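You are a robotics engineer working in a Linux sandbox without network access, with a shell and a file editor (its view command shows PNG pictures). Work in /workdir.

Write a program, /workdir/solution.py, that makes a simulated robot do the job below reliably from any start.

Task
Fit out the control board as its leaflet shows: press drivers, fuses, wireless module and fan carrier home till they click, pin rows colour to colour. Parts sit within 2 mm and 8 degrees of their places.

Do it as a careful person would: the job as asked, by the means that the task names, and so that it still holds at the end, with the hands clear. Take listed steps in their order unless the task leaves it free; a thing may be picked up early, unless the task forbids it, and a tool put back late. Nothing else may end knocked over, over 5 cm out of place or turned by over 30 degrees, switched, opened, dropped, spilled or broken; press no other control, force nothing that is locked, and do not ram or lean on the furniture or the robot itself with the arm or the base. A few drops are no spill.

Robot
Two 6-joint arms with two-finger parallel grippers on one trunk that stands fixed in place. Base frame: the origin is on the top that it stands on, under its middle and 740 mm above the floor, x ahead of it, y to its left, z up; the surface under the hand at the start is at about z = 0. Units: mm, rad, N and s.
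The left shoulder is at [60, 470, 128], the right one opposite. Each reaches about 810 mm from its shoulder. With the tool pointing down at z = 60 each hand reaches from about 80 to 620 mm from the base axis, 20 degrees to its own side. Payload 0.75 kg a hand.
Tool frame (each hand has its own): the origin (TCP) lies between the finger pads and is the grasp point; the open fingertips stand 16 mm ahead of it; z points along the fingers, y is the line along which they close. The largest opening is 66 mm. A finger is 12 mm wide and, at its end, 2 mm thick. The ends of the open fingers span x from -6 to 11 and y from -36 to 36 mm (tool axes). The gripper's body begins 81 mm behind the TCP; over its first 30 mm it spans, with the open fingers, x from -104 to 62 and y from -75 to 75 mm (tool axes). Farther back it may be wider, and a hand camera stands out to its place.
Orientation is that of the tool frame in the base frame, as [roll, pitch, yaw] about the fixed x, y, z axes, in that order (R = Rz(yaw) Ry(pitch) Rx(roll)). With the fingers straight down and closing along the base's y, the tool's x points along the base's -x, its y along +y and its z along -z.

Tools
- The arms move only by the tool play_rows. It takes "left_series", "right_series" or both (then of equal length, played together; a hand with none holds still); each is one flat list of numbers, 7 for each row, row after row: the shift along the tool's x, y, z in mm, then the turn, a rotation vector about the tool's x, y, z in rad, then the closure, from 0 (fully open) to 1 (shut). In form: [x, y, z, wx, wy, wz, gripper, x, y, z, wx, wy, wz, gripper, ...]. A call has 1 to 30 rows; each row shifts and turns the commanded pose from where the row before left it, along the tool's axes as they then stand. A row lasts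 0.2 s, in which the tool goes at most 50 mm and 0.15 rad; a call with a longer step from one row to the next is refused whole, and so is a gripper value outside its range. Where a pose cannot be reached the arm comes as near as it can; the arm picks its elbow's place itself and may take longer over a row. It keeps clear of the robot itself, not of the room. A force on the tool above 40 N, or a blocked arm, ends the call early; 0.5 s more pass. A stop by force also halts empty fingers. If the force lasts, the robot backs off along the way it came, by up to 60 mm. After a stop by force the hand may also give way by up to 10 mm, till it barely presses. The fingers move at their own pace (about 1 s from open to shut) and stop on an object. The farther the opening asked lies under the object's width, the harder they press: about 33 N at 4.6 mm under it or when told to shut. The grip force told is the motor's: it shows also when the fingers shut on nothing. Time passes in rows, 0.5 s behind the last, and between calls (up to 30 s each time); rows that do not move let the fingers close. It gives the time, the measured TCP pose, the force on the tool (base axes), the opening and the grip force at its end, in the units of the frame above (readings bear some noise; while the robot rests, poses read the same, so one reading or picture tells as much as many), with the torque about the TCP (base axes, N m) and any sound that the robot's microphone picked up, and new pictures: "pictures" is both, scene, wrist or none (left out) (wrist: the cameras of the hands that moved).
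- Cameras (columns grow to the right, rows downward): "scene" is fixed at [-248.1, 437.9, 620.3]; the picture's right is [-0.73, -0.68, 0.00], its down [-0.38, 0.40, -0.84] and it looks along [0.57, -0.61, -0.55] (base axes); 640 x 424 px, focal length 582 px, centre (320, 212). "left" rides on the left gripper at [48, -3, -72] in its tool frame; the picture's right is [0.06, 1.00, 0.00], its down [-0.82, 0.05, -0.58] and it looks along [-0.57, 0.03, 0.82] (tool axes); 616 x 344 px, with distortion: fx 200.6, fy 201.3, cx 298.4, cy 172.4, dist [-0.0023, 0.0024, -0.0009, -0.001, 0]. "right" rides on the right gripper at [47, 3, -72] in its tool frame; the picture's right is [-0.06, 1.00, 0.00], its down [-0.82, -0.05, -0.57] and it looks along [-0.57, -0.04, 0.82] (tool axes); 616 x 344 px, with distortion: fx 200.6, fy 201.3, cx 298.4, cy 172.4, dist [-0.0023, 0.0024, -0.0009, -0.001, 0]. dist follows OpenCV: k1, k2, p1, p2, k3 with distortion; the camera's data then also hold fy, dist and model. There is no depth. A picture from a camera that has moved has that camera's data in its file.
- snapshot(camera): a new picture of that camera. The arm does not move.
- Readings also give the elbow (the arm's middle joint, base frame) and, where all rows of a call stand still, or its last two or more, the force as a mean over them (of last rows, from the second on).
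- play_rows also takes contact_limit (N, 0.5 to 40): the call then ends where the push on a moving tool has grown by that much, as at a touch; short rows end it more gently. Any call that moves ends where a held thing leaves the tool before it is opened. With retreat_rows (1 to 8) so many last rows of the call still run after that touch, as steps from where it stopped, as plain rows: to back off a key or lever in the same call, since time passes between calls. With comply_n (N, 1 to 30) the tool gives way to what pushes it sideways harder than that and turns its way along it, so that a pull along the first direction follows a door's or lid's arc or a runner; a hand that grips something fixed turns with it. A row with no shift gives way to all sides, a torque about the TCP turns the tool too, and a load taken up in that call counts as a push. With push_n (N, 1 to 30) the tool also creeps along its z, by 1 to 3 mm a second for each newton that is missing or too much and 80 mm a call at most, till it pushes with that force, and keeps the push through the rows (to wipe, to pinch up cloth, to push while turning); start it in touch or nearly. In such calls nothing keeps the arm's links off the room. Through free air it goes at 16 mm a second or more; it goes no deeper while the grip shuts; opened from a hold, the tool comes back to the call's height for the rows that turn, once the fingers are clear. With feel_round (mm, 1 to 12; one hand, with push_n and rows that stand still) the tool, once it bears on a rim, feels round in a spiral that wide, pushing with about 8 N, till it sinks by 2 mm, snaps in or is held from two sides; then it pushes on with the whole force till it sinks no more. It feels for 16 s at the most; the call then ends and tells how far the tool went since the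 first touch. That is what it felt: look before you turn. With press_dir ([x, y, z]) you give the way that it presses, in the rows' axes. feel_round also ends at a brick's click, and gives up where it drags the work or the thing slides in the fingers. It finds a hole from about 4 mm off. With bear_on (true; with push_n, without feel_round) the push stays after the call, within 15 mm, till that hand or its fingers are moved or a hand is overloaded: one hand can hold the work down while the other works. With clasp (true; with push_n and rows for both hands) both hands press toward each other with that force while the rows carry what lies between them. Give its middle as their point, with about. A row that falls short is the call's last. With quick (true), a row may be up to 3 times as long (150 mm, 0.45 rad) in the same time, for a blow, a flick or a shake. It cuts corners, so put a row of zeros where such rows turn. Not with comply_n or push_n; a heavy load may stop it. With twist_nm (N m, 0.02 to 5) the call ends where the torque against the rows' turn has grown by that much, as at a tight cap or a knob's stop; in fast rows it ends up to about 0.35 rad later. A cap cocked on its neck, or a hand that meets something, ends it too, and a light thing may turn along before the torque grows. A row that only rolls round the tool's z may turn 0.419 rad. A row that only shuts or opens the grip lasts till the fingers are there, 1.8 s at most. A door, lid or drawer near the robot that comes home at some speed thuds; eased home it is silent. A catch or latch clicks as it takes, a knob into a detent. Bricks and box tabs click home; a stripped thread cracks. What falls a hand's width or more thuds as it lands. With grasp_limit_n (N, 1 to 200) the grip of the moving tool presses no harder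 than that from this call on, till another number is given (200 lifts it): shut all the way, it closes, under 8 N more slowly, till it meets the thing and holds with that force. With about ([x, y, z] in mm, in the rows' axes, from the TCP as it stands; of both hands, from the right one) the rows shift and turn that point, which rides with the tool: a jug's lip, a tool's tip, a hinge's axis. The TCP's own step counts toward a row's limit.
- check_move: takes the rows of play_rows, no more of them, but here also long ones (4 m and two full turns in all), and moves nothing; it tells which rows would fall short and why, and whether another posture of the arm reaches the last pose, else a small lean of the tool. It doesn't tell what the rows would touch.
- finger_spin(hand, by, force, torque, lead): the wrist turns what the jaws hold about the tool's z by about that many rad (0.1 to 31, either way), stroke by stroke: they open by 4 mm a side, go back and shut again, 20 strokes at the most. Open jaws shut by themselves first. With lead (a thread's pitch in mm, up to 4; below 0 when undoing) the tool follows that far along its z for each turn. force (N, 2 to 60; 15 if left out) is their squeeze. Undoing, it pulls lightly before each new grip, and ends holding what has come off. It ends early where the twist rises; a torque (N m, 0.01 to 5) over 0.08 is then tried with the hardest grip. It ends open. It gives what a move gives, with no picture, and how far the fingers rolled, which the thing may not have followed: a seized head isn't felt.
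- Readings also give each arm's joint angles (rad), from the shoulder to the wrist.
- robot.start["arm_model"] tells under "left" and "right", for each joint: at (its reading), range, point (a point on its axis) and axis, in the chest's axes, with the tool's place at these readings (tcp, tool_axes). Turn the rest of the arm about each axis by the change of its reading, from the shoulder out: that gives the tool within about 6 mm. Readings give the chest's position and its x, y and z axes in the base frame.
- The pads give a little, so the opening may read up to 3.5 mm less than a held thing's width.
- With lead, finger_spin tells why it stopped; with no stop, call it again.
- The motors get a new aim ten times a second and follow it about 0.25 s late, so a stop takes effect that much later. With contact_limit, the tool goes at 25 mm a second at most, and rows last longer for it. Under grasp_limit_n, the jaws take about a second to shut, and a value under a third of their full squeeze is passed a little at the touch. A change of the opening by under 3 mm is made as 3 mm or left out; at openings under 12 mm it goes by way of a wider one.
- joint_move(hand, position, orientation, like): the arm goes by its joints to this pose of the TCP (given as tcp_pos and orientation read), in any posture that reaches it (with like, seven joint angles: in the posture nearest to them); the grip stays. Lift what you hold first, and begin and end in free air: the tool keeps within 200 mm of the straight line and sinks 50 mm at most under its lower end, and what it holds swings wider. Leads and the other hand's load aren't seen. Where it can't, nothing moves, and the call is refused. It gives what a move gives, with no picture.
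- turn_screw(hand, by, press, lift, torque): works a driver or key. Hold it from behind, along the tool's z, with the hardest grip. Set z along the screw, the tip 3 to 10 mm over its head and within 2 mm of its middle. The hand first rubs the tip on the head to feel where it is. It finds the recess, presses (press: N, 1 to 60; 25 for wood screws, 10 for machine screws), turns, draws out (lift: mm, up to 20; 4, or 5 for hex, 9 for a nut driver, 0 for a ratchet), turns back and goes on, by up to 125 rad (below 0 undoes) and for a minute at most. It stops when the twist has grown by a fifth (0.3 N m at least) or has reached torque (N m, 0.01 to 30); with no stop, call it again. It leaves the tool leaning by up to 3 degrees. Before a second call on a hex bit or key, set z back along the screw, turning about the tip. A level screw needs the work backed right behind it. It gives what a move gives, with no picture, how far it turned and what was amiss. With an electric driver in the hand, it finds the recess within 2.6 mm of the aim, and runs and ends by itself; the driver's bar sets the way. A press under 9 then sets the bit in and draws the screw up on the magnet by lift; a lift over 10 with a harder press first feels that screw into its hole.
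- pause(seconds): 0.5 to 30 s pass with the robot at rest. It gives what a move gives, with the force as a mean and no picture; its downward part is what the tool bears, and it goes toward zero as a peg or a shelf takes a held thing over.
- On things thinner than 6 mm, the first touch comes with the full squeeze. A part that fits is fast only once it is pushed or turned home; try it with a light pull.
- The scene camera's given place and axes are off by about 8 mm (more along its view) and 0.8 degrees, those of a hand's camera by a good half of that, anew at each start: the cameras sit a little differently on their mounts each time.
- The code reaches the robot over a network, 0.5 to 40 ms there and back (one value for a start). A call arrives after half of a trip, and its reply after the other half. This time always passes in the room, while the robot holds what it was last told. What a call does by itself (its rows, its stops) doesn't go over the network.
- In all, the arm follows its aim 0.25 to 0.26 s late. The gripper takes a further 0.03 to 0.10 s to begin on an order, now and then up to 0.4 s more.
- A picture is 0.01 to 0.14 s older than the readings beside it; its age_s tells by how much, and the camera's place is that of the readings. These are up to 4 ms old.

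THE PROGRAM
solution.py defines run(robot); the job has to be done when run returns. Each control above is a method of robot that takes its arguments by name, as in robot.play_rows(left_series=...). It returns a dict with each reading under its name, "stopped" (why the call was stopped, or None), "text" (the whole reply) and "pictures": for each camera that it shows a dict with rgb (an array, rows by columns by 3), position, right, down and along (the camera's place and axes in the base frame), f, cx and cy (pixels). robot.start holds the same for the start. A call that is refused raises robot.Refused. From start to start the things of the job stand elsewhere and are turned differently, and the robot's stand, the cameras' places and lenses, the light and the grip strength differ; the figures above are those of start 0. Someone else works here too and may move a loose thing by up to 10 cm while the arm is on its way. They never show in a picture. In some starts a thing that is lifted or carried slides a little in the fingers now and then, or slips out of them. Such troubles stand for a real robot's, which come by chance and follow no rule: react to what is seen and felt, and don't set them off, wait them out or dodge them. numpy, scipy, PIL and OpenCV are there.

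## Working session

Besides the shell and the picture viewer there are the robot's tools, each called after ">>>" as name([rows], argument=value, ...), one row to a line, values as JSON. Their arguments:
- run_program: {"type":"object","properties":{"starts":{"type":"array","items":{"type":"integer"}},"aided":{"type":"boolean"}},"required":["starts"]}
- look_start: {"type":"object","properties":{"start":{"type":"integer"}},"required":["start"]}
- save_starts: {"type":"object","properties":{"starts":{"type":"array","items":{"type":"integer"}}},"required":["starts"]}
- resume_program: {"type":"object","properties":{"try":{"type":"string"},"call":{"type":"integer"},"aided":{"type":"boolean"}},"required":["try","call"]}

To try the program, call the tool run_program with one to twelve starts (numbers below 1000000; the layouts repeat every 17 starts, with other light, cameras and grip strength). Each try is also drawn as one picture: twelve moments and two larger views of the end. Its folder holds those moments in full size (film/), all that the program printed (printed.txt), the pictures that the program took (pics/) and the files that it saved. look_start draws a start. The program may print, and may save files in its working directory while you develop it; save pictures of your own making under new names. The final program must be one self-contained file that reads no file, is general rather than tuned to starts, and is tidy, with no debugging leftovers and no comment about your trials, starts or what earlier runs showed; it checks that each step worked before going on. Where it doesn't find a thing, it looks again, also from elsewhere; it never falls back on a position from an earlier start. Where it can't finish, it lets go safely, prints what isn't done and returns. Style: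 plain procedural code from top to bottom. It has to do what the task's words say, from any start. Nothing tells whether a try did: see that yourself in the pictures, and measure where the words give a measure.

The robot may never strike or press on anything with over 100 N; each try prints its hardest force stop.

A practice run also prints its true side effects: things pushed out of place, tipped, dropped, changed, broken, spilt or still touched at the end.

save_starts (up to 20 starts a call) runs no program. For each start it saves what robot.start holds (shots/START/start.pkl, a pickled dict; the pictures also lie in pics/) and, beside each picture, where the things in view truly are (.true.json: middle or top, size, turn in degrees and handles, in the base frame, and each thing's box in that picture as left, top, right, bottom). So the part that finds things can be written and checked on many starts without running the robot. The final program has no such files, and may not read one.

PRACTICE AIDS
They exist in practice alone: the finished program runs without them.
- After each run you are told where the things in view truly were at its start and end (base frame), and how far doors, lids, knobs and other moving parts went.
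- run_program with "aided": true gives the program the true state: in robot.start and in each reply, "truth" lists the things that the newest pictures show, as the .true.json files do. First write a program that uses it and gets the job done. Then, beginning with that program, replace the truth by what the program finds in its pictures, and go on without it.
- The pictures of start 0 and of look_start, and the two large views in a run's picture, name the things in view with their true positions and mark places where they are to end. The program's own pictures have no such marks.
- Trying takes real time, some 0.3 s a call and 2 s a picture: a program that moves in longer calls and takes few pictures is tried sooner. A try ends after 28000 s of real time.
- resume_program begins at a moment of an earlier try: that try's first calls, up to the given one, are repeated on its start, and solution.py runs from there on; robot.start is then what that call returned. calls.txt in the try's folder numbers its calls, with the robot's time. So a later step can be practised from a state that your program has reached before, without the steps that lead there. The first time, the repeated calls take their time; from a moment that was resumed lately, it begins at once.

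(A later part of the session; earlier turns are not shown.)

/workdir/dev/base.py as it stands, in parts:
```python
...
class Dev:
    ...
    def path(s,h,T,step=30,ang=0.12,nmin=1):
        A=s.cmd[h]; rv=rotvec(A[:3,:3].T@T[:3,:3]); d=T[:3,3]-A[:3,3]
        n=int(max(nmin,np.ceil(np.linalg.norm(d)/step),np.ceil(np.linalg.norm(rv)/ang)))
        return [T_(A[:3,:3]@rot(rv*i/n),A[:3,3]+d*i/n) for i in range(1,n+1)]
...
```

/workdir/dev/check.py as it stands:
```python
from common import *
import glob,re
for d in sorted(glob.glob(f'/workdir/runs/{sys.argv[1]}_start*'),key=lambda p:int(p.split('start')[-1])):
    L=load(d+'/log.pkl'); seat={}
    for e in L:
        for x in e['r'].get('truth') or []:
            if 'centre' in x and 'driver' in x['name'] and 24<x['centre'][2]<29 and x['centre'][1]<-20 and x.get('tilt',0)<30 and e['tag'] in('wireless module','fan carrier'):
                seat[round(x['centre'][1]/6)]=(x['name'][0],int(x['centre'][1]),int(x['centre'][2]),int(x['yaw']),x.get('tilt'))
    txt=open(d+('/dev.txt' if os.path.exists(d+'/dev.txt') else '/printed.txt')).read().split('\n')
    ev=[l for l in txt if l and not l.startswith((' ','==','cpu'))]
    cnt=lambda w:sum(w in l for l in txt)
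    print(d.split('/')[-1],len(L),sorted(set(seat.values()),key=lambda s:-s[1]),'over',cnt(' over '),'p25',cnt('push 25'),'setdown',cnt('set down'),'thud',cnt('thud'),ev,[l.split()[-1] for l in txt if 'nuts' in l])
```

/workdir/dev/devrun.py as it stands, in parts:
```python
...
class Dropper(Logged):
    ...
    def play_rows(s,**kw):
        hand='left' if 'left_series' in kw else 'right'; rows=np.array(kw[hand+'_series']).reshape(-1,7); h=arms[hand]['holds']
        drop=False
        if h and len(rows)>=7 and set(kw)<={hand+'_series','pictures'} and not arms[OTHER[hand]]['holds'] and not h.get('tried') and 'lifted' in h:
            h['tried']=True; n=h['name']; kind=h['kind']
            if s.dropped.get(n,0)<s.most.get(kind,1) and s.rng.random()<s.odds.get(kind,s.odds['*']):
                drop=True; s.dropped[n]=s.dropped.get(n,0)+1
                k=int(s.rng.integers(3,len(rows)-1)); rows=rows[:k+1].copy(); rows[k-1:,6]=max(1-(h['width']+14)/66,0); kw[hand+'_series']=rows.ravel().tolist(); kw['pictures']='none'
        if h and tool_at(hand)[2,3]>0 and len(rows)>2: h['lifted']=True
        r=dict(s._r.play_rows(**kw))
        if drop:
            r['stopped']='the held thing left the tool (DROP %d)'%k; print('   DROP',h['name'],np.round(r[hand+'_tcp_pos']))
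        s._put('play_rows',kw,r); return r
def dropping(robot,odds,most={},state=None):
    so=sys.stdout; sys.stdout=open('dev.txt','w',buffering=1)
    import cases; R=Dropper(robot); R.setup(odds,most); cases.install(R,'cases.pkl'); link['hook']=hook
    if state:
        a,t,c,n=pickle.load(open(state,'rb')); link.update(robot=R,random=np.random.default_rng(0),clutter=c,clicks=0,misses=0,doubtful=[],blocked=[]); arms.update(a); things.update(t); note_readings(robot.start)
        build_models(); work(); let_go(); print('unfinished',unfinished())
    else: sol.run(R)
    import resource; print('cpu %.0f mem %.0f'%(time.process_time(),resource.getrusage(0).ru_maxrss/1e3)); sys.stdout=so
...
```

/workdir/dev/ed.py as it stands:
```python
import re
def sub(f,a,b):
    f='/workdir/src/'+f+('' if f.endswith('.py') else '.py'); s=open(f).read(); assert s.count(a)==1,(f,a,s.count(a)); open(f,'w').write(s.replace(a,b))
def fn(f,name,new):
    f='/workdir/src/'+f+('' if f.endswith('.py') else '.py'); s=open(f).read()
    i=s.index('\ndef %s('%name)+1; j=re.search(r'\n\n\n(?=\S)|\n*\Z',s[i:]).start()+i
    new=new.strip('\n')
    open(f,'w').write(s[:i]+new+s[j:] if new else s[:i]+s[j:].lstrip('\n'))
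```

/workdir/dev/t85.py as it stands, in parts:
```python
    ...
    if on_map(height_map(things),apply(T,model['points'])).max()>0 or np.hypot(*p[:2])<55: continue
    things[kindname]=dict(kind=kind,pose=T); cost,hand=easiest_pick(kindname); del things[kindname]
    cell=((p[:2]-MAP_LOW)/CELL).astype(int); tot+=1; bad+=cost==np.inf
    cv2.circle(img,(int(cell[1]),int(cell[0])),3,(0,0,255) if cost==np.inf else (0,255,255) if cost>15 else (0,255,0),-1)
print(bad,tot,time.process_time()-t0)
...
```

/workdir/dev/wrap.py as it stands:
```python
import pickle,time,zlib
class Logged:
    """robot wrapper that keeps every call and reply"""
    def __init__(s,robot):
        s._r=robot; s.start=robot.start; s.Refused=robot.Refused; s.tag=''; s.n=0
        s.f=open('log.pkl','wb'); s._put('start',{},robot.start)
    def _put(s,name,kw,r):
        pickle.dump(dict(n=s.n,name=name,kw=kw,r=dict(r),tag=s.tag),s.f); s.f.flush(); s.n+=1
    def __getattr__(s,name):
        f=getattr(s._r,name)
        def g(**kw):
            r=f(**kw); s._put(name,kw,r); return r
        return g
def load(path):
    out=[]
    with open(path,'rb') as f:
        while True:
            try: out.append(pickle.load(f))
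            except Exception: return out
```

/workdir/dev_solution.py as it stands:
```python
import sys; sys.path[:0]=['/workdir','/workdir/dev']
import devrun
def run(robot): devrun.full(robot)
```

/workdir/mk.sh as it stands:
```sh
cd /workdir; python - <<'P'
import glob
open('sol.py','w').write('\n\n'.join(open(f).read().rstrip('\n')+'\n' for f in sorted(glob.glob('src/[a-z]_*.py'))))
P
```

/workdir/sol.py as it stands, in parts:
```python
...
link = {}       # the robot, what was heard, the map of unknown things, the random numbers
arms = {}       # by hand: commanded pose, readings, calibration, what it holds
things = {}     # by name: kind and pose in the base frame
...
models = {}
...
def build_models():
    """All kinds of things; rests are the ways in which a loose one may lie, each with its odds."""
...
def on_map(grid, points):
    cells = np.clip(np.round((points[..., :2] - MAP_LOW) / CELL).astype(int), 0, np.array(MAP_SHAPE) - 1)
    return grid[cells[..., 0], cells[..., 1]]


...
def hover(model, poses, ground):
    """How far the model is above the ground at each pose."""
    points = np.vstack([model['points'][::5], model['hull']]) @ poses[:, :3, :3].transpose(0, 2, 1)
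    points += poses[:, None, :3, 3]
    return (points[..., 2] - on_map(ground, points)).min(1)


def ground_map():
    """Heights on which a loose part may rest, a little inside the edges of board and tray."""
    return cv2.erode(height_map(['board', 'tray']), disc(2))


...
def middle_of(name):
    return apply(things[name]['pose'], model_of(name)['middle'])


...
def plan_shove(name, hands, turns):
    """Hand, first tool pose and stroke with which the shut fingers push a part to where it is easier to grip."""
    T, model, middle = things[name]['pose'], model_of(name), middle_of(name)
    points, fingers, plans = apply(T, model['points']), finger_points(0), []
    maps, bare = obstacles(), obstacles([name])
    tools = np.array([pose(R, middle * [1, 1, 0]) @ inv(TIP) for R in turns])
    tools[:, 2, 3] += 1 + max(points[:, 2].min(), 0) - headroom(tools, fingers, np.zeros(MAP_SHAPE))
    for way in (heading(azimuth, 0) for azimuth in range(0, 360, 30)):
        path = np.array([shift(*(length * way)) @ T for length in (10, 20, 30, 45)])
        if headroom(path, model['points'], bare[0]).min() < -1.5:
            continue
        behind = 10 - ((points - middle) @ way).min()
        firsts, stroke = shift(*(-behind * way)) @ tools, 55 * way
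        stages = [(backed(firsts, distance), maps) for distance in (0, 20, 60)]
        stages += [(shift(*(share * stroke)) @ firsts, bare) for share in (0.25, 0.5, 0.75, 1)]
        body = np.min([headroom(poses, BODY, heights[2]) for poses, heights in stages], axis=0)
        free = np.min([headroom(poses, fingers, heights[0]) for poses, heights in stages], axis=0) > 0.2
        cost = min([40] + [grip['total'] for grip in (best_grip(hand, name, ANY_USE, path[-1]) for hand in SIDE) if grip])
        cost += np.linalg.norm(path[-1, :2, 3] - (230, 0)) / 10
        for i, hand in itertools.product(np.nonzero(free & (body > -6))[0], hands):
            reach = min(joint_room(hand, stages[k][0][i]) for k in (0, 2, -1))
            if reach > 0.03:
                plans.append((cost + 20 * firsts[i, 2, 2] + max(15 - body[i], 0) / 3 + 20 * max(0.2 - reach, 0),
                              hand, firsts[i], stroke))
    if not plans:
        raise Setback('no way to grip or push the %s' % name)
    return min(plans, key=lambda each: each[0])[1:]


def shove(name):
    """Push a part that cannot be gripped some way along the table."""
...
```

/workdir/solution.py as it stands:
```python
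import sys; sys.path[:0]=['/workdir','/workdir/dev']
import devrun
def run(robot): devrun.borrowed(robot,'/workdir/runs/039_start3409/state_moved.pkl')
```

```bash
cd /workdir/dev; grep -v "carrier \[" ../runs/041_start3409/dev.txt | head -40 | cut -c1-200
```

```text
== 10 A fuse 0 call 0 cpu 9
10 A fuse: no way to grip or push the 10 A fuse
== 10 A fuse 1 call 14 cpu 28
10 A fuse: no way to grip or push the 10 A fuse
== 10 A fuse 2 call 14 cpu 29
   shove left [-0.56 -0.32 -0.77] [21. 88. 15.] [ 48. -28.   0.]
   relocate 10 A fuse [   1.    -1.8   10.1    0.1 -179.1   -0.2] 0.77
   shove left [-0.56 -0.32 -0.77] [14. 82. 15.] [55.  0.  0.]
   at [-0.03 -0.96 -0.06  0.01  0.    0.  ] [-0.4 11.9  7.6]
   at [-2.74 -0.25 -0.05] [-6.4 10.2  3.9]
   relocate 10 A fuse [  0.    2.5  -0.6 -19.1  -0.    0. ] 0.69
   grip left move 2 6.1 5 [-0.25 -0.34 -0.91] [76. 79. 16.]
   relocate 10 A fuse [-0.  -0.1 -0.4  0.3  0.  -0. ] 0.77
   grip left move 2 6.1 5 [-0.25 -0.34 -0.91] [75. 79. 16.]
   relocate 10 A fuse [-0.  -0.2 -0.8 -0.   0.   0. ] 0.79
   at [-0.42 -0.14 -0.4  -0.   -0.01 -0.  ] [ 0.6 14.7  7.6]
   gap left 17.5 18.5 33.1 [-1.1  7.9  3.1]
   set down left [202. -29.   2.] [-0.21 -0.37 -0.91]
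   relocate 10 A fuse [ 0.   0.9 -2.1 -0.3  0.   0. ] 0.8
   grip left pass 1 1.0 5 [ 0.  0. -1.] [202. -30.  16.]
   relocate 10 A fuse [-0.1 -0.4  0.6 -0.1  0.2  0.1] 0.75
   grip left pass 1 1.0 5 [ 0.  0. -1.] [203. -30.  16.]
   relocate 10 A fuse [ 0.1 -0.3 -0.3  0.1  0.   0. ] 0.77
   at [ 0.37  0.7  -0.04  0.    0.    0.  ] [ 0.5 -5.4  6.1]
   gap left 17.9 19 33.1 [ 0.6 -7.3  6.2]
   load left [-0.   0.  -0.1] [ 0.   0.4 -0.1] gap 17.9
   offered [-0.55 -1.14 -0.5 ]
   gap right 4.2 4.85 33.1 [-6.6 -8.1  2. ]
   sure 10 1 -2
   load right [-0.9  0.1  0.2] [ 0.3  0.2 -0.2] gap 4.2
   load right [ 0.1 -0.1 -0. ] [-0.2  0.6 -0.1] gap 4.2
   board [ 0.13 -0.46  0.34 -0.03 -0.06  0.08]
   load right [ 0.  -0.1  0.1] [-0.2  0.7 -0.1] gap 4.2
   board [-0.22 -0.39  0.12  0.01 -0.05 -0.03]
   over [-0.01  0.07  6.52  0.09 -0.04 -0.12]
   HEARD ['heard: snap']
   STOPPED right stopped in row 5 (right hand): it sank and bears again, or is held from two sides; the commanded pose is now the measured one 4.2 [0.2 0.3 2.9]
   push 20 [': [-0.1, -0.4, -5.7]'] [0.2 0.3 2.9] 4.2
   now [ 0.02 -0.96 -1.1  -1.13  0.42  0.01]
== 20 A fuse 0 call 79 cpu 83
```

```bash
cd /workdir/dev; python - <<'E'
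from common import *
build_models()
a,t,c,n=pickle.load(open('/workdir/runs/041_start3409/state_14.pkl','rb')); arms.update(a); things.update(t); link.update(clutter=c,random=np.random.default_rng(0))
print(middle_of('10 A fuse'),things['10 A fuse']['pose'][:3,:3], on_map(c,middle_of('10 A fuse')), hover(models['red'],things['10 A fuse']['pose'][None],ground_map()))
E
sed -i 's/things\[kindname\]=dict(kind=kind,pose=T); cost,hand=easiest_pick(kindname); del things\[kindname\]/things[kindname]=dict(kind=kind,pose=T); cost,hand=easiest_pick(kindname)\n    if cost==np.inf:\n        try: plan_shove(kindname,SIDE,turns); cost=99\n        except Setback: pass\n    del things[kindname]/; s/(0,255,255) if cost>15/(255,255,0) if cost==99 else (0,255,255) if cost>15/; s/^bad=0;/turns = [rot(np.radians(lean) * heading(azimuth, 0)) @ turn("z", spin) @ turn("y", 180) for lean, azimuth in [(0, 0), *itertools.product((20, 40), range(0, 360, 30))] for spin in range(0, 360, 30)]\nbad=0;/' t85.py; python t85.py 039_start3409 "10 A fuse" 25 & python t85.py 039_start3403 "driver X" 25; wait; python -c "
import cv2,numpy as np
cv2.imwrite('/workdir/v/t85.png',cv2.resize(np.hstack([cv2.imread('/workdir/v/t85_%s.png'%i) for i in ('red','blue')]),None,fx=1.4,fy=1.4))"
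```

```text
[24.72 70.32  1.67] [[-0.   -0.29  0.96]
 [ 0.   -0.96 -0.29]
 [ 1.    0.    0.  ]] 0.0 [-0.76]
40 507 169.46846770099998Traceback (most recent call last):
  File "/workdir/dev/t85.py", line 6, in <module>
    st=sorted(glob.glob(f'/workdir/runs/{run}/state_*.pkl'),key=lambda p:int(p.split('_')[-1][:-4]))[0]
       ~~~~~~^^^^^^^^^^^^^^^^^^^^^^^^^^^^^^^^^^^^^^^^^^^^^^^^^^^^^^^^^^^^^^^^^^^^^^^^^^^^^^^^^^^^^^^
  File "/workdir/dev/t85.py", line 6, in <lambda>
    st=sorted(glob.glob(f'/workdir/runs/{run}/state_*.pkl'),key=lambda p:int(p.split('_')[-1][:-4]))[0]
                                                                         ~~~^^^^^^^^^^^^^^^^^^^^^^^
ValueError: invalid literal for int() with base 10: 'moved'
```

View /workdir/v/t85.png

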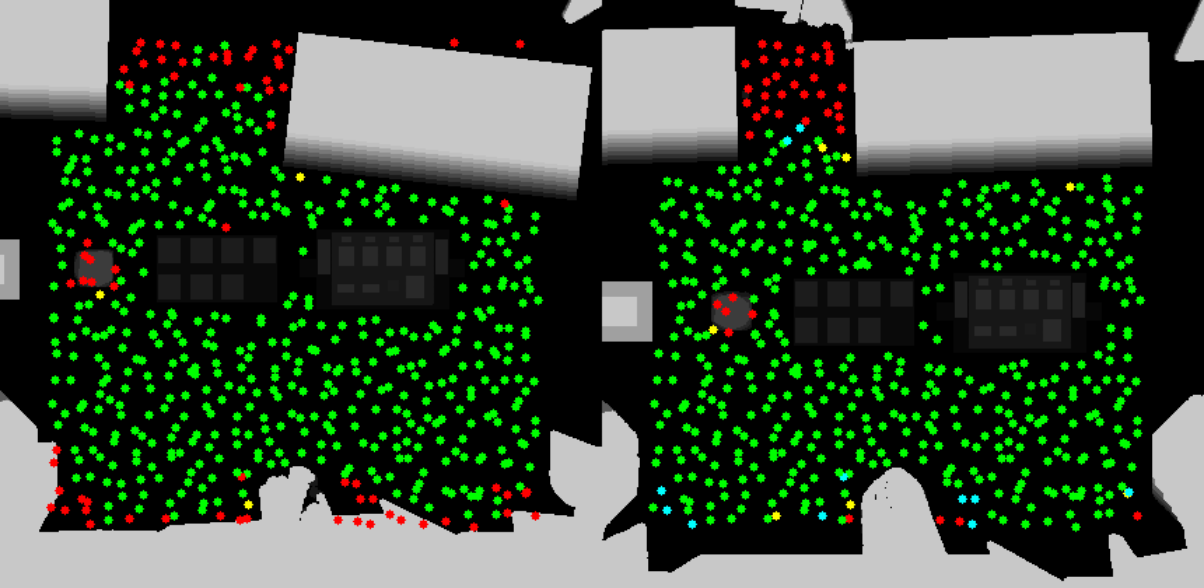

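```bash
cd /workdir/dev; rm ../runs/039_start3409/state_moved.pkl; cat > e.py <<'E'
from ed import *
sub('h_work',"bare[0]).min() < -1.5:","bare[0]).min() < min(points[:, 2].min(), 0) - 1:")
E
python e.py; cd ..; sh mk.sh; cp dev_solution.py solution.py
```

```text
(no output)
```

>>> run_program(starts=[3412,3413,3414,3415,3416,3417,3418], aided=true)

```text
start 3412: the program ran to its end; ended at 734 s after 308 calls; force stops 0; side effects: none; picture: runs/042_start3412/film.png
truly, at the start (base frame, mm): blue motor driver middle [471.0, -138.0, 7.0], turned 65.0 degrees; blue motor driver middle [451.0, 172.0, 7.0], turned -91.0 degrees; blue motor driver middle [378.0, -46.0, 7.0], turned 168.0 degrees; gold motor driver middle [264.0, 34.0, 7.0], turned 134.0 degrees; red fuse middle [224.0, 93.0, 3.0], turned -46.0 degrees; yellow fuse middle [499.0, 107.0, 3.0], turned -137.0 degrees; wireless module middle [434.0, -227.0, 7.0], turned 77.0 degrees; fan carrier middle [202.0, -187.0, 24.0], turned -60.0 degrees; spare gear middle [331.0, 234.0, 25.0], turned -90.0 degrees; board leaflet middle [615.0, -245.0, 133.0], turned -87.0 degrees; stripped gear middle [331.0, 413.0, 68.0], turned -84.0 degrees; extruder cover middle [331.0, 424.0, 85.0], turned -90.0 degrees
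truly, at the end (base frame, mm): red fuse middle [304.0, -125.0, 23.0], turned 90.0 degrees; yellow fuse middle [304.0, -160.0, 23.0], turned 90.0 degrees; wireless module middle [305.0, -223.0, 21.0], turned -90.0 degrees; fan carrier middle [349.0, -176.0, 32.0], turned 90.0 degrees; cover nut middle [331.0, 378.0, 97.0], turned -90.0 degrees; extruder cover middle [331.0, 424.0, 85.0], turned -90.0 degrees; cover nut middle [331.0, 468.0, 97.0], turned -90.0 degrees; board leaflet middle [615.0, -245.0, 133.0], turned -87.0 degrees

start 3413: the program ran to its end; ended at 821 s after 348 calls; force stops 0; side effects: none; picture: runs/042_start3413/film.png
truly, at the start (base frame, mm): blue motor driver middle [99.0, 72.0, 7.0], turned 105.0 degrees; blue motor driver middle [260.0, 31.0, 7.0], turned 168.0 degrees; blue motor driver middle [435.0, -229.0, 7.0], turned -29.0 degrees; gold motor driver middle [259.0, 251.0, 7.0], turned -169.0 degrees; red fuse middle [438.0, 8.0, 3.0], turned -72.0 degrees; yellow fuse middle [219.0, -123.0, 3.0], turned 118.0 degrees; wireless module middle [390.0, 186.0, 9.0], turned -108.0 degrees; fan carrier middle [285.0, -318.0, 24.0], turned 17.0 degrees; spare gear middle [331.0, 284.0, 25.0], turned -90.0 degrees; cover nut middle [331.0, 428.0, 97.0], turned -90.0 degrees; board leaflet middle [593.0, -142.0, 133.0], turned -92.0 degrees; extruder cover middle [331.0, 474.0, 85.0], turned -90.0 degrees; stripped gear middle [331.0, 463.0, 68.0], turned -84.0 degrees; cover nut middle [331.0, 518.0, 97.0], turned -90.0 degrees
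truly, at the end (base frame, mm): red fuse middle [304.0, -74.0, 23.0], turned 90.0 degrees; yellow fuse middle [304.0, -110.0, 23.0], turned 90.0 degrees; wireless module middle [305.0, -173.0, 21.0], turned -90.0 degrees; fan carrier middle [349.0, -126.0, 32.0], turned 90.0 degrees; cover nut middle [331.0, 428.0, 97.0], turned -90.0 degrees; extruder cover middle [331.0, 474.0, 85.0], turned -90.0 degrees; stripped gear middle [331.0, 463.0, 68.0], turned -84.0 degrees; spare gear middle [331.0, 284.0, 25.0], turned -90.0 degrees; cover nut middle [331.0, 518.0, 97.0], turned -90.0 degrees; board leaflet middle [593.0, -142.0, 133.0], turned -92.0 degrees

start 3414: the program ran to its end; ended at 747 s after 326 calls; force stops 1, the hardest at 46 N; side effects: none; picture: runs/042_start3414/film.png
truly, at the start (base frame, mm): blue motor driver middle [266.0, -71.0, 11.0], turned 80.0 degrees; blue motor driver middle [404.0, -138.0, 7.0], turned 44.0 degrees; blue motor driver middle [372.0, -233.0, 7.0], turned 102.0 degrees; gold motor driver middle [286.0, -35.0, 17.0], turned -39.0 degrees; red fuse middle [149.0, -277.0, 3.0], turned -147.0 degrees; yellow fuse middle [379.0, 21.0, 3.0], turned -108.0 degrees; wireless module middle [117.0, -219.0, 7.0], turned 51.0 degrees; fan carrier middle [332.0, -482.0, 24.0], turned -91.0 degrees; spare gear middle [281.0, 184.0, 25.0], turned -90.0 degrees; board leaflet middle [557.0, -237.0, 133.0], turned -84.0 degrees; stripped gear middle [281.0, 363.0, 68.0], turned -84.0 degrees; extruder cover middle [281.0, 374.0, 85.0], turned -90.0 degrees
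truly, at the end (base frame, mm): red fuse middle [254.0, -174.0, 23.0], turned 90.0 degrees; yellow fuse middle [254.0, -210.0, 23.0], turned 90.0 degrees; wireless module middle [255.0, -272.0, 21.0], turned -90.0 degrees; fan carrier middle [299.0, -226.0, 32.0], turned 90.0 degrees; spare gear middle [281.0, 184.0, 25.0], turned -90.0 degrees; board leaflet middle [557.0, -237.0, 133.0], turned -84.0 degrees; extruder leaflet middle [585.0, 374.0, 133.0], turned -90.0 degrees

start 3415: the program ran to its end; ended at 1021 s after 407 calls; force stops 0; side effects: none; picture: runs/042_start3415/film.png
truly, at the start (base frame, mm): blue motor driver middle [325.0, 212.0, 7.0], turned -155.0 degrees; blue motor driver middle [155.0, 74.0, 7.0], turned -69.0 degrees; blue motor driver middle [241.0, -211.0, 7.0], turned -163.0 degrees; gold motor driver middle [425.0, 5.0, 7.0], turned -113.0 degrees; red fuse middle [426.0, 139.0, 3.0], turned 119.0 degrees; yellow fuse middle [243.0, 151.0, 3.0], turned -150.0 degrees; wireless module middle [418.0, -170.0, 7.0], turned -43.0 degrees; fan carrier middle [296.0, -374.0, 24.0], turned -99.0 degrees; spare gear middle [331.0, 284.0, 25.0], turned -90.0 degrees; board leaflet middle [598.0, -66.0, 133.0], turned -89.0 degrees; cover nut middle [331.0, 429.0, 97.0], turned -90.0 degrees; extruder cover middle [331.0, 474.0, 85.0], turned -90.0 degrees; stripped gear middle [331.0, 463.0, 68.0], turned -84.0 degrees
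truly, at the end (base frame, mm): red fuse middle [304.0, -74.0, 23.0], turned 90.0 degrees; yellow fuse middle [304.0, -110.0, 23.0], turned 90.0 degrees; wireless module middle [305.0, -172.0, 21.0], turned -90.0 degrees; fan carrier middle [349.0, -126.0, 32.0], turned -90.0 degrees; cover nut middle [331.0, 429.0, 97.0], turned -90.0 degrees; extruder cover middle [331.0, 474.0, 85.0], turned -90.0 degrees; spare gear middle [331.0, 284.0, 25.0], turned -90.0 degrees; stripped gear middle [331.0, 463.0, 68.0], turned -84.0 degrees; cover nut middle [331.0, 519.0, 97.0], turned -90.0 degrees

start 3416: the program ran to its end; ended at 723 s after 308 calls; force stops 0; side effects: none; picture: runs/042_start3416/film.png
truly, at the start (base frame, mm): blue motor driver middle [38.0, 129.0, 7.0], turned 55.0 degrees; blue motor driver middle [395.0, 241.0, 7.0], turned 172.0 degrees; blue motor driver middle [197.0, 53.0, 7.0], turned -159.0 degrees; gold motor driver middle [449.0, 182.0, 7.0], turned 177.0 degrees; red fuse middle [359.0, -32.0, 3.0], turned 31.0 degrees; yellow fuse middle [368.0, 74.0, 3.0], turned -116.0 degrees; wireless module middle [379.0, -116.0, 7.0], turned -30.0 degrees; fan carrier middle [292.0, -217.0, 24.0], turned -19.0 degrees; spare gear middle [281.0, 234.0, 25.0], turned -90.0 degrees; board leaflet middle [534.0, -212.0, 133.0], turned -90.0 degrees; cover nut middle [281.0, 378.0, 97.0], turned -90.0 degrees; stripped gear middle [281.0, 413.0, 68.0], turned -84.0 degrees; extruder cover middle [281.0, 424.0, 85.0], turned -90.0 degrees; extruder leaflet middle [585.0, 424.0, 133.0], turned -90.0 degrees
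truly, at the end (base frame, mm): blue motor driver middle [299.0, -159.0, 25.0], turned -90.0 degrees; red fuse middle [254.0, -124.0, 23.0], turned 90.0 degrees; yellow fuse middle [254.0, -160.0, 23.0], turned 90.0 degrees; wireless module middle [255.0, -223.0, 21.0], turned -90.0 degrees; fan carrier middle [299.0, -177.0, 32.0], turned 90.0 degrees; cover nut middle [281.0, 378.0, 97.0], turned -90.0 degrees; extruder cover middle [281.0, 424.0, 85.0], turned -90.0 degrees; stripped gear middle [281.0, 413.0, 68.0], turned -84.0 degrees; spare gear middle [281.0, 234.0, 25.0], turned -90.0 degrees; board leaflet middle [534.0, -212.0, 133.0], turned -90.0 degrees; extruder leaflet middle [585.0, 424.0, 133.0], turned -90.0 degrees

start 3417: the program ran to its end; ended at 673 s after 284 calls; force stops 0; side effects: none; picture: runs/042_start3417/film.png
truly, at the start (base frame, mm): blue motor driver middle [349.0, 172.0, 7.0], turned 131.0 degrees; blue motor driver middle [338.0, 102.0, 12.0], turned 83.0 degrees; blue motor driver middle [422.0, 72.0, 7.0], turned 20.0 degrees; gold motor driver middle [379.0, -125.0, 7.0], turned 155.0 degrees; red fuse middle [151.0, 50.0, 3.0], turned 58.0 degrees; yellow fuse middle [380.0, 122.0, 3.0], turned -27.0 degrees; wireless module middle [369.0, -2.0, 7.0], turned -88.0 degrees; fan carrier middle [307.0, -359.0, 24.0], turned 28.0 degrees; spare gear middle [281.0, 234.0, 25.0], turned -90.0 degrees; cover nut middle [281.0, 378.0, 97.0], turned -90.0 degrees; extruder cover middle [281.0, 424.0, 85.0], turned -90.0 degrees; board leaflet middle [568.0, -167.0, 133.0], turned -87.0 degrees; stripped gear middle [281.0, 413.0, 68.0], turned -84.0 degrees; extruder leaflet middle [585.0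, 424.0, 133.0], turned -90.0 degrees
truly, at the end (base frame, mm): blue motor driver middle [299.0, -159.0, 25.0], turned -90.0 degrees; red fuse middle [254.0, -124.0, 23.0], turned 90.0 degrees; yellow fuse middle [254.0, -160.0, 23.0], turned 90.0 degrees; wireless module middle [255.0, -223.0, 22.0], turned -91.0 degrees; fan carrier middle [299.0, -176.0, 32.0], turned 90.0 degrees; extruder cover middle [281.0, 424.0, 85.0], turned -90.0 degrees; spare gear middle [281.0, 234.0, 25.0], turned -90.0 degrees; extruder leaflet middle [585.0, 424.0, 133.0], turned -90.0 degrees; board leaflet middle [568.0, -167.0, 133.0], turned -87.0 degrees

start 3418: the program ran to its end; ended at 650 s after 277 calls; force stops 0; side effects: none; picture: runs/042_start3418/film.png
truly, at the start (base frame, mm): blue motor driver middle [153.0, 74.0, 7.0], turned -175.0 degrees; blue motor driver middle [376.0, -240.0, 7.0], turned -145.0 degrees; blue motor driver middle [175.0, -58.0, 7.0], turned -100.0 degrees; gold motor driver middle [369.0, -97.0, 7.0], turned 141.0 degrees; red fuse middle [388.0, 113.0, 3.0], turned 90.0 degrees; yellow fuse middle [431.0, 187.0, 3.0], turned 172.0 degrees; wireless module middle [201.0, 27.0, 7.0], turned 84.0 degrees; fan carrier middle [142.0, -232.0, 24.0], turned -48.0 degrees; spare gear middle [281.0, 234.0, 25.0], turned -90.0 degrees; board leaflet middle [547.0, -139.0, 133.0], turned -99.0 degrees; cover nut middle [281.0, 378.0, 97.0], turned -90.0 degrees; stripped gear middle [281.0, 413.0, 68.0], turned -84.0 degrees; extruder cover middle [281.0, 424.0, 85.0], turned -90.0 degrees; extruder leaflet middle [585.0, 424.0, 133.0], turned -90.0 degrees
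truly, at the end (base frame, mm): blue motor driver middle [299.0, -160.0, 25.0], turned -90.0 degrees; red fuse middle [254.0, -124.0, 23.0], turned 90.0 degrees; yellow fuse middle [254.0, -160.0, 23.0], turned 90.0 degrees; wireless module middle [255.0, -223.0, 21.0], turned -90.0 degrees; fan carrier middle [299.0, -176.0, 32.0], turned 90.0 degrees; cover nut middle [281.0, 378.0, 97.0], turned -90.0 degrees; extruder cover middle [281.0, 424.0, 85.0], turned -90.0 degrees; spare gear middle [281.0, 234.0, 25.0], turned -90.0 degrees; extruder leaflet middle [585.0, 424.0, 133.0], turned -90.0 degrees; board leaflet middle [547.0, -139.0, 133.0], turned -99.0 degrees
```

```bash
cd /workdir/dev; python check.py 042
```

```text
042_start3412 309 [('b', -126, 26, -89, 0), ('b', -159, 25, -90, 0), ('b', -194, 25, -91, 0), ('g', -228, 26, -89, 0)] over 8 p25 0 setdown 1 thud 0 ['20 A fuse: the 20 A fuse is not where it was', 'all parts are home'] ['0.54]']
042_start3413 349 [('b', -76, 26, -90, 0), ('b', -109, 25, -90, 0), ('b', -143, 25, -90, 0), ('g', -177, 25, -90, 0)] over 8 p25 0 setdown 4 thud 0 ['driver X: the driver X is not where it was', 'all parts are home'] ['0.52]']
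042_start3414 327 [('b', -175, 25, -90, 0), ('b', -210, 25, -91, 0), ('b', -243, 25, -90, 0), ('g', -277, 25, -90, 0)] over 8 p25 0 setdown 3 thud 0 ['10 A fuse: the 10 A fuse is not where it was', 'all parts are home'] ['0.52]']
042_start3415 408 [('b', -75, 26, -89, 0), ('b', -109, 25, -90, 0), ('b', -143, 26, -90, 1), ('g', -177, 25, -90, 0)] over 10 p25 1 setdown 3 thud 0 ['wireless module: it slipped from the right hand', 'fan carrier: it slipped from the right hand', 'fan carrier: it slipped from the right hand', 'all parts are home'] ['0.52]']
042_start3416 309 [('b', -125, 25, -90, 0), ('b', -159, 25, -90, 0), ('b', -193, 25, -90, 0), ('g', -227, 25, -90, 0)] over 10 p25 0 setdown 1 thud 0 ['all parts are home'] ['0.47]']
042_start3417 285 [('b', -125, 25, -89, 0), ('b', -159, 25, -90, 0), ('b', -193, 26, -90, 1), ('g', -227, 25, -90, 0)] over 8 p25 0 setdown 1 thud 0 ['all parts are home'] ['0.47]']
042_start3418 278 [('b', -126, 25, -90, 0), ('b', -160, 25, -90, 0), ('b', -193, 26, -90, 1), ('g', -227, 25, -90, 0)] over 8 p25 0 setdown 1 thud 0 ['all parts are home'] ['0.46]']
```

```bash
cd /workdir/runs; grep -n -B12 -A4 "STOPPED.*force\|STOPPED.* N" 042_start3414/dev.txt | cut -c1-190 | head -50; echo ======; grep -v "carrier \[" 042_start3415/dev.txt | sed -n '/== wireless/,$p' | cut -c1-190 | head -70; echo =====; grep -A3 " over " 042_start3416/dev.txt | grep -v "STOPPED\|^--" | cut -c1-120
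```

```text
185-   sure 496 14 310
186-   load right [-0.2  0.1 -1. ] [ 0.2 -1.   0.1] gap 24.2
187-   load right [-0.1 -0.1  0.6] [-0.5 -0.5  0.4] gap 24.2
188-   board [-0.14  0.13 -0.28  0.01 -0.02 -0.11]
189-   load right [ 0.4  0.2 -0. ] [-0.6  1.6  0.4] gap 24.2
190-   board [ 0.1   0.26 -0.02  0.01 -0.01 -0.09]
191-   over [ 0.2  -0.03  7.38 -0.03  0.06  0.15]
192-   HEARD ['heard: snap']
193-   STOPPED right stopped in row 5 (right hand): it sank and bears again, or is held from two sides; the commanded pose is now the measured one 24.2 [-3.4 -1.3  0.1]
194-   push 20 ['h: [-0.3, 0.1, -6.2]'] [-3.4 -1.3  0.1] 24.2
195-   now [ 0.4   0.46 -0.34  0.69 -0.54  0.34]
196-== fan carrier 0 call 301 cpu 124
197:   STOPPED right stopped in row 5 (right hand): the force on the tool passed its limit at 46 N (the readings are from after the stop); the commanded pose is now the measured one 4.8 [-0.
198-   push 15 [] [-0.4 -1.   6.8] 4.8
199-   pressed on wireless module [ 1.6  1.5 -0.5]
200-== fan carrier 0 call 308 cpu 124
201-   grip right seat 0 0.0 5 [ 0.    0.01 -1.  ] [ 326. -488.   57.]
======
== wireless module 0 call 222 cpu 99
   grip right seat 0 0.0 5 [-0. -0. -1.] [ 422. -170.   23.]
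   relocate wireless module [ 0.3  0.2  0.2  0.1 -0.2 -0.1] 0.31
   grip right seat 0 0.0 5 [ 0.  0. -1.] [ 422. -170.   23.]
   relocate wireless module [ 0.2  0.4 -0.1  0.  -0.   0.1] 0.29
   at [ 0.33  0.2   0.23  0.01  0.   -0.  ] [-8.1 -4.8  0.1]
   gap right 24.1 25.4 33.3 [-3.3 -2.   2.9]
   sure 730 23 384
   load right [-0.6  0.3  1.2] [ 0.3 -0.6  0.1] gap 24.1
   STOPPED right stopped in row 14 (right hand): the held thing left the tool; the commanded pose is now the measured one 0.0 [0.4 1.2 1.9]
wireless module: it slipped from the right hand
== wireless module 1 call 236 cpu 102
   grip left pass 1 2.0 5 [-0.  0. -1.] [184. -60.  24.]
   relocate wireless module [ 1.  -1.1  1.3 -1.8  0.1 -0. ] 0.33
   grip left pass 1 2.1 5 [ 0. -0. -1.] [185. -59.  24.]
   relocate wireless module [ 0.1  0.2 -0.   0.2  0.  -0.1] 0.24
   at [0.15 0.51 0.16 0.01 0.01 0.  ] [-2.6 17.  -1.1]
   gap left 19.3 20.2 33.0 [-4.3 15.7  0.4]
   load left [-0.1 -0.  -0.1] [-0.2 -0.4  0.3] gap 19.3
   offered [0.48 0.91 0.16]
   gap right 24.1 25.4 32.6 [-2.9 -5.8  3.1]
   sure 345 -1 166
   load right [ 0.2  0.  -1.1] [-0.3  1.3  0.2] gap 24.1
   load right [ 0.1 -0.4 -0.5] [ 0.6 -0.5 -0.8] gap 24.1
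   board [ 0.07 -0.18 -0.    0.03  0.02 -0.17]
   load right [-0.  -0.1 -0.4] [ 0.1 -0.5 -0.1] gap 24.1
   board [ 0.44 -0.02 -0.13  0.03  0.03 -0.19]
   over [ 0.35  0.33  6.33  0.18 -0.12 -0.12]
   push 20 ['h: [0.0, -0.1, -2.9]'] [-4.  -6.9 11.3] 24.1
   STOPPED right stopped in row 1 (right hand): the force on the tool changed by as much as was asked; the commanded pose now lies on the row's line, as far along as the tool got 24.1 [-1.2 
   eased [-1.2 -2.3 -0.4]
   now [-0.08  0.65 -0.47  0.57 -0.47  0.18]
   push 25 [] [ -5.5 -10.2  28.1] 24.4
   STOPPED right stopped in row 1 (right hand): the force on the tool changed by as much as was asked; the commanded pose now lies on the row's line, as far along as the tool got 24.1 [-1.  
   eased [-1.  -2.1  0.9]
   now [-0.06  0.63 -0.35  1.12 -0.97  0.06]
   sure 510 11 272
   load right [0.2 0.  1.1] [ 0.1 -0.8  0.2] gap 24.1
   board [ 0.13 -0.08 -0.28  0.02  0.01 -0.11]
   board [ 0.2  -0.16 -0.2   0.03  0.02 -0.15]
   over [ 0.79  1.52  6.77 -0.05  0.06 -0.08]
   HEARD ['heard: snap']
   STOPPED right stopped in row 5 (right hand): it sank and bears again, or is held from two sides; the commanded pose is now the measured one 24.1 [-1.4 -1.7  0.7]
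   push 20 [': [-2.8, -1.5, -5.8]'] [-1.4 -1.7  0.7] 24.1
   now [ 0.08  1.04 -1.59  1.49 -1.31  0.63]
== fan carrier 0 call 305 cpu 133
   push 15 [] [-1.4 -4.3 19.9] 4.8
   STOPPED right stopped in row 1 (right hand): the force on the tool changed by as much as was asked; the commanded pose now lies on the row's line, as far along as the tool got 4.5 [-2.2 -
   eased [-2.2 -3.6 -0.9]
   pressed on wireless module [-1.  -0.8 -0.4]
== fan carrier 0 call 310 cpu 133
   grip right seat 0 0.0 5 [-0.    0.01 -1.  ] [ 299. -369.   56.]
   grip right seat 0 0.0 5 [-0.01  0.   -1.  ] [ 300. -369.   55.]
   at [-0.96 -1.09 -0.52 -0.   -0.   -0.  ] [-6.9 -2.5 -1.7]
   gap right 38.9 39.8 33.2 [-5.6 -3.1  0.4]
   STOPPED right stopped in row 5 (right hand): the held thing left the tool; the commanded pose is now the measured one 0.0 [3.8 0.7 2.8]
fan carrier: it slipped from the right hand
== fan carrier 1 call 321 cpu 135
   grip right move 1 1.0 5 [ 0.71 -0.05 -0.71] [ 382. -298.   32.]
   grip right move 1 1.0 5 [ 0.7  -0.05 -0.71] [ 383. -298.   34.]
   at [-0.37 -0.7  -0.11 -0.    0.    0.01] [2.7 0.3 2.2]
   gap right 10.9 11.8 33.0 [2.3 0.4 3.8]
   set down right [ 333. -404.   22.] [-0.35  0.61 -0.71]
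   grip right move 1 1.0 5 [ 0.36 -0.61 -0.7 ] [ 306. -360.   36.]
   grip right move 1 1.1 5 [ 0.34 -0.62 -0.71] [ 307. -359.   36.]
   at [-0.68 -0.52 -0.24 -0.    0.    0.  ] [-3.8 -8.2  1.1]
   gap right 38.9 39.8 32.9 [-4.3 -6.4  2.3]
   set down right [ 325. -390.    8.] [ 0.61 -0.35 -0.71]
   grip right seat 0 0.0 5 [-0.  0. -1.] [ 323. -393.   55.]
   grip right seat 0 0.0 5 [-0.01  0.   -1.  ] [ 324. -393.   55.]
=====
   over [ 0.22 -0.28  6.9   0.   -0.08  0.33]
   HEARD ['heard: snap']
   push 20 ['h: [-0.2, 0.1, -5.5]'] [-0.9 -1.7  2.8] 9.2
   over [0.7  0.09 6.78 0.17 0.07 0.27]
   HEARD ['heard: snap']
   push 20 ['h: [-1.2, 0.0, -6.4]'] [-0.3 -1.6  4.7] 9.2
   over [ 0.54  0.23  6.71  0.1  -0.41  0.06]
   HEARD ['heard: snap']
   push 20 ['h: [-0.4, 0.3, -5.9]'] [-0.7 -2.6  1.8] 9.2
   over [ 0.1  -0.05  7.   -0.12 -0.12  0.24]
   HEARD ['heard: snap']
   push 20 [': [-0.4, -0.2, -6.2]'] [-1.  -0.1  5. ] 9.2
   over [ 0.36 -1.09  7.55  0.18 -0.1  -0.19]
   push 20 ['ch: [0.3, 0.4, -0.7]'] [ -8.3 -12.1  10.4] 4.0
   eased [-4.1 -7.6 -0.4]
   over [-0.17  0.02  8.17  0.08  0.04  0.09]
   HEARD ['heard: snap']
   push 20 ['h: [0.4, -0.4, -7.0]'] [-0.5 -2.2  3.6] 4.0
   over [ 0.53 -1.1   7.37 -0.46  0.32 -0.19]
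   HEARD ['heard: snap']
   push 20 ['h: [0.0, -0.6, -6.7]'] [-0.3  0.2  3.4] 4.0
   over [-0.23  0.5   7.19  0.19 -0.24  0.15]
   HEARD ['heard: snap']
   push 20 ['h: [-0.1, 0.3, -5.8]'] [ 0.5 -1.4  3.2] 24.1
   over [ 0.06  0.52  8.96 -0.03 -0.19 -0.03]
   push 20 ['h: [-0.6, 1.0, -5.5]'] [-2.3 -6.4 11.9] 38.9
   eased [-2.5 -3.1 -2.1]
   over [ 0.65  1.65  9.5   0.47 -0.04 -0.28]
   HEARD ['heard: snap']
   push 20 [': [-0.2, -0.7, -8.1]'] [-1.7 -2.4  1.7] 38.9
```

```bash
cd /workdir; python - <<'E'
s=open('dev/devrun.py').read()
s=s.replace("and not h.get('tried') and 'lifted' in h:","and 'lifted' in h:").replace("k=int(s.rng.integers(3,len(rows)-1))","k=int(s.rng.integers(max(3,len(rows)//2) if s.rng.random()<0.6 else 3,len(rows)))")
open('dev/devrun.py','w').write(s)
E
cat > solution.py <<'E'
import sys; sys.path[:0]=['/workdir','/workdir/dev']
import devrun
def run(robot): devrun.dropping(robot,{'*':0.04,'red':0.15,'yellow':0.15,'module':0.55,'carrier':0.7},{'carrier':2,'module':2})
E
```

```text
(no output)
```

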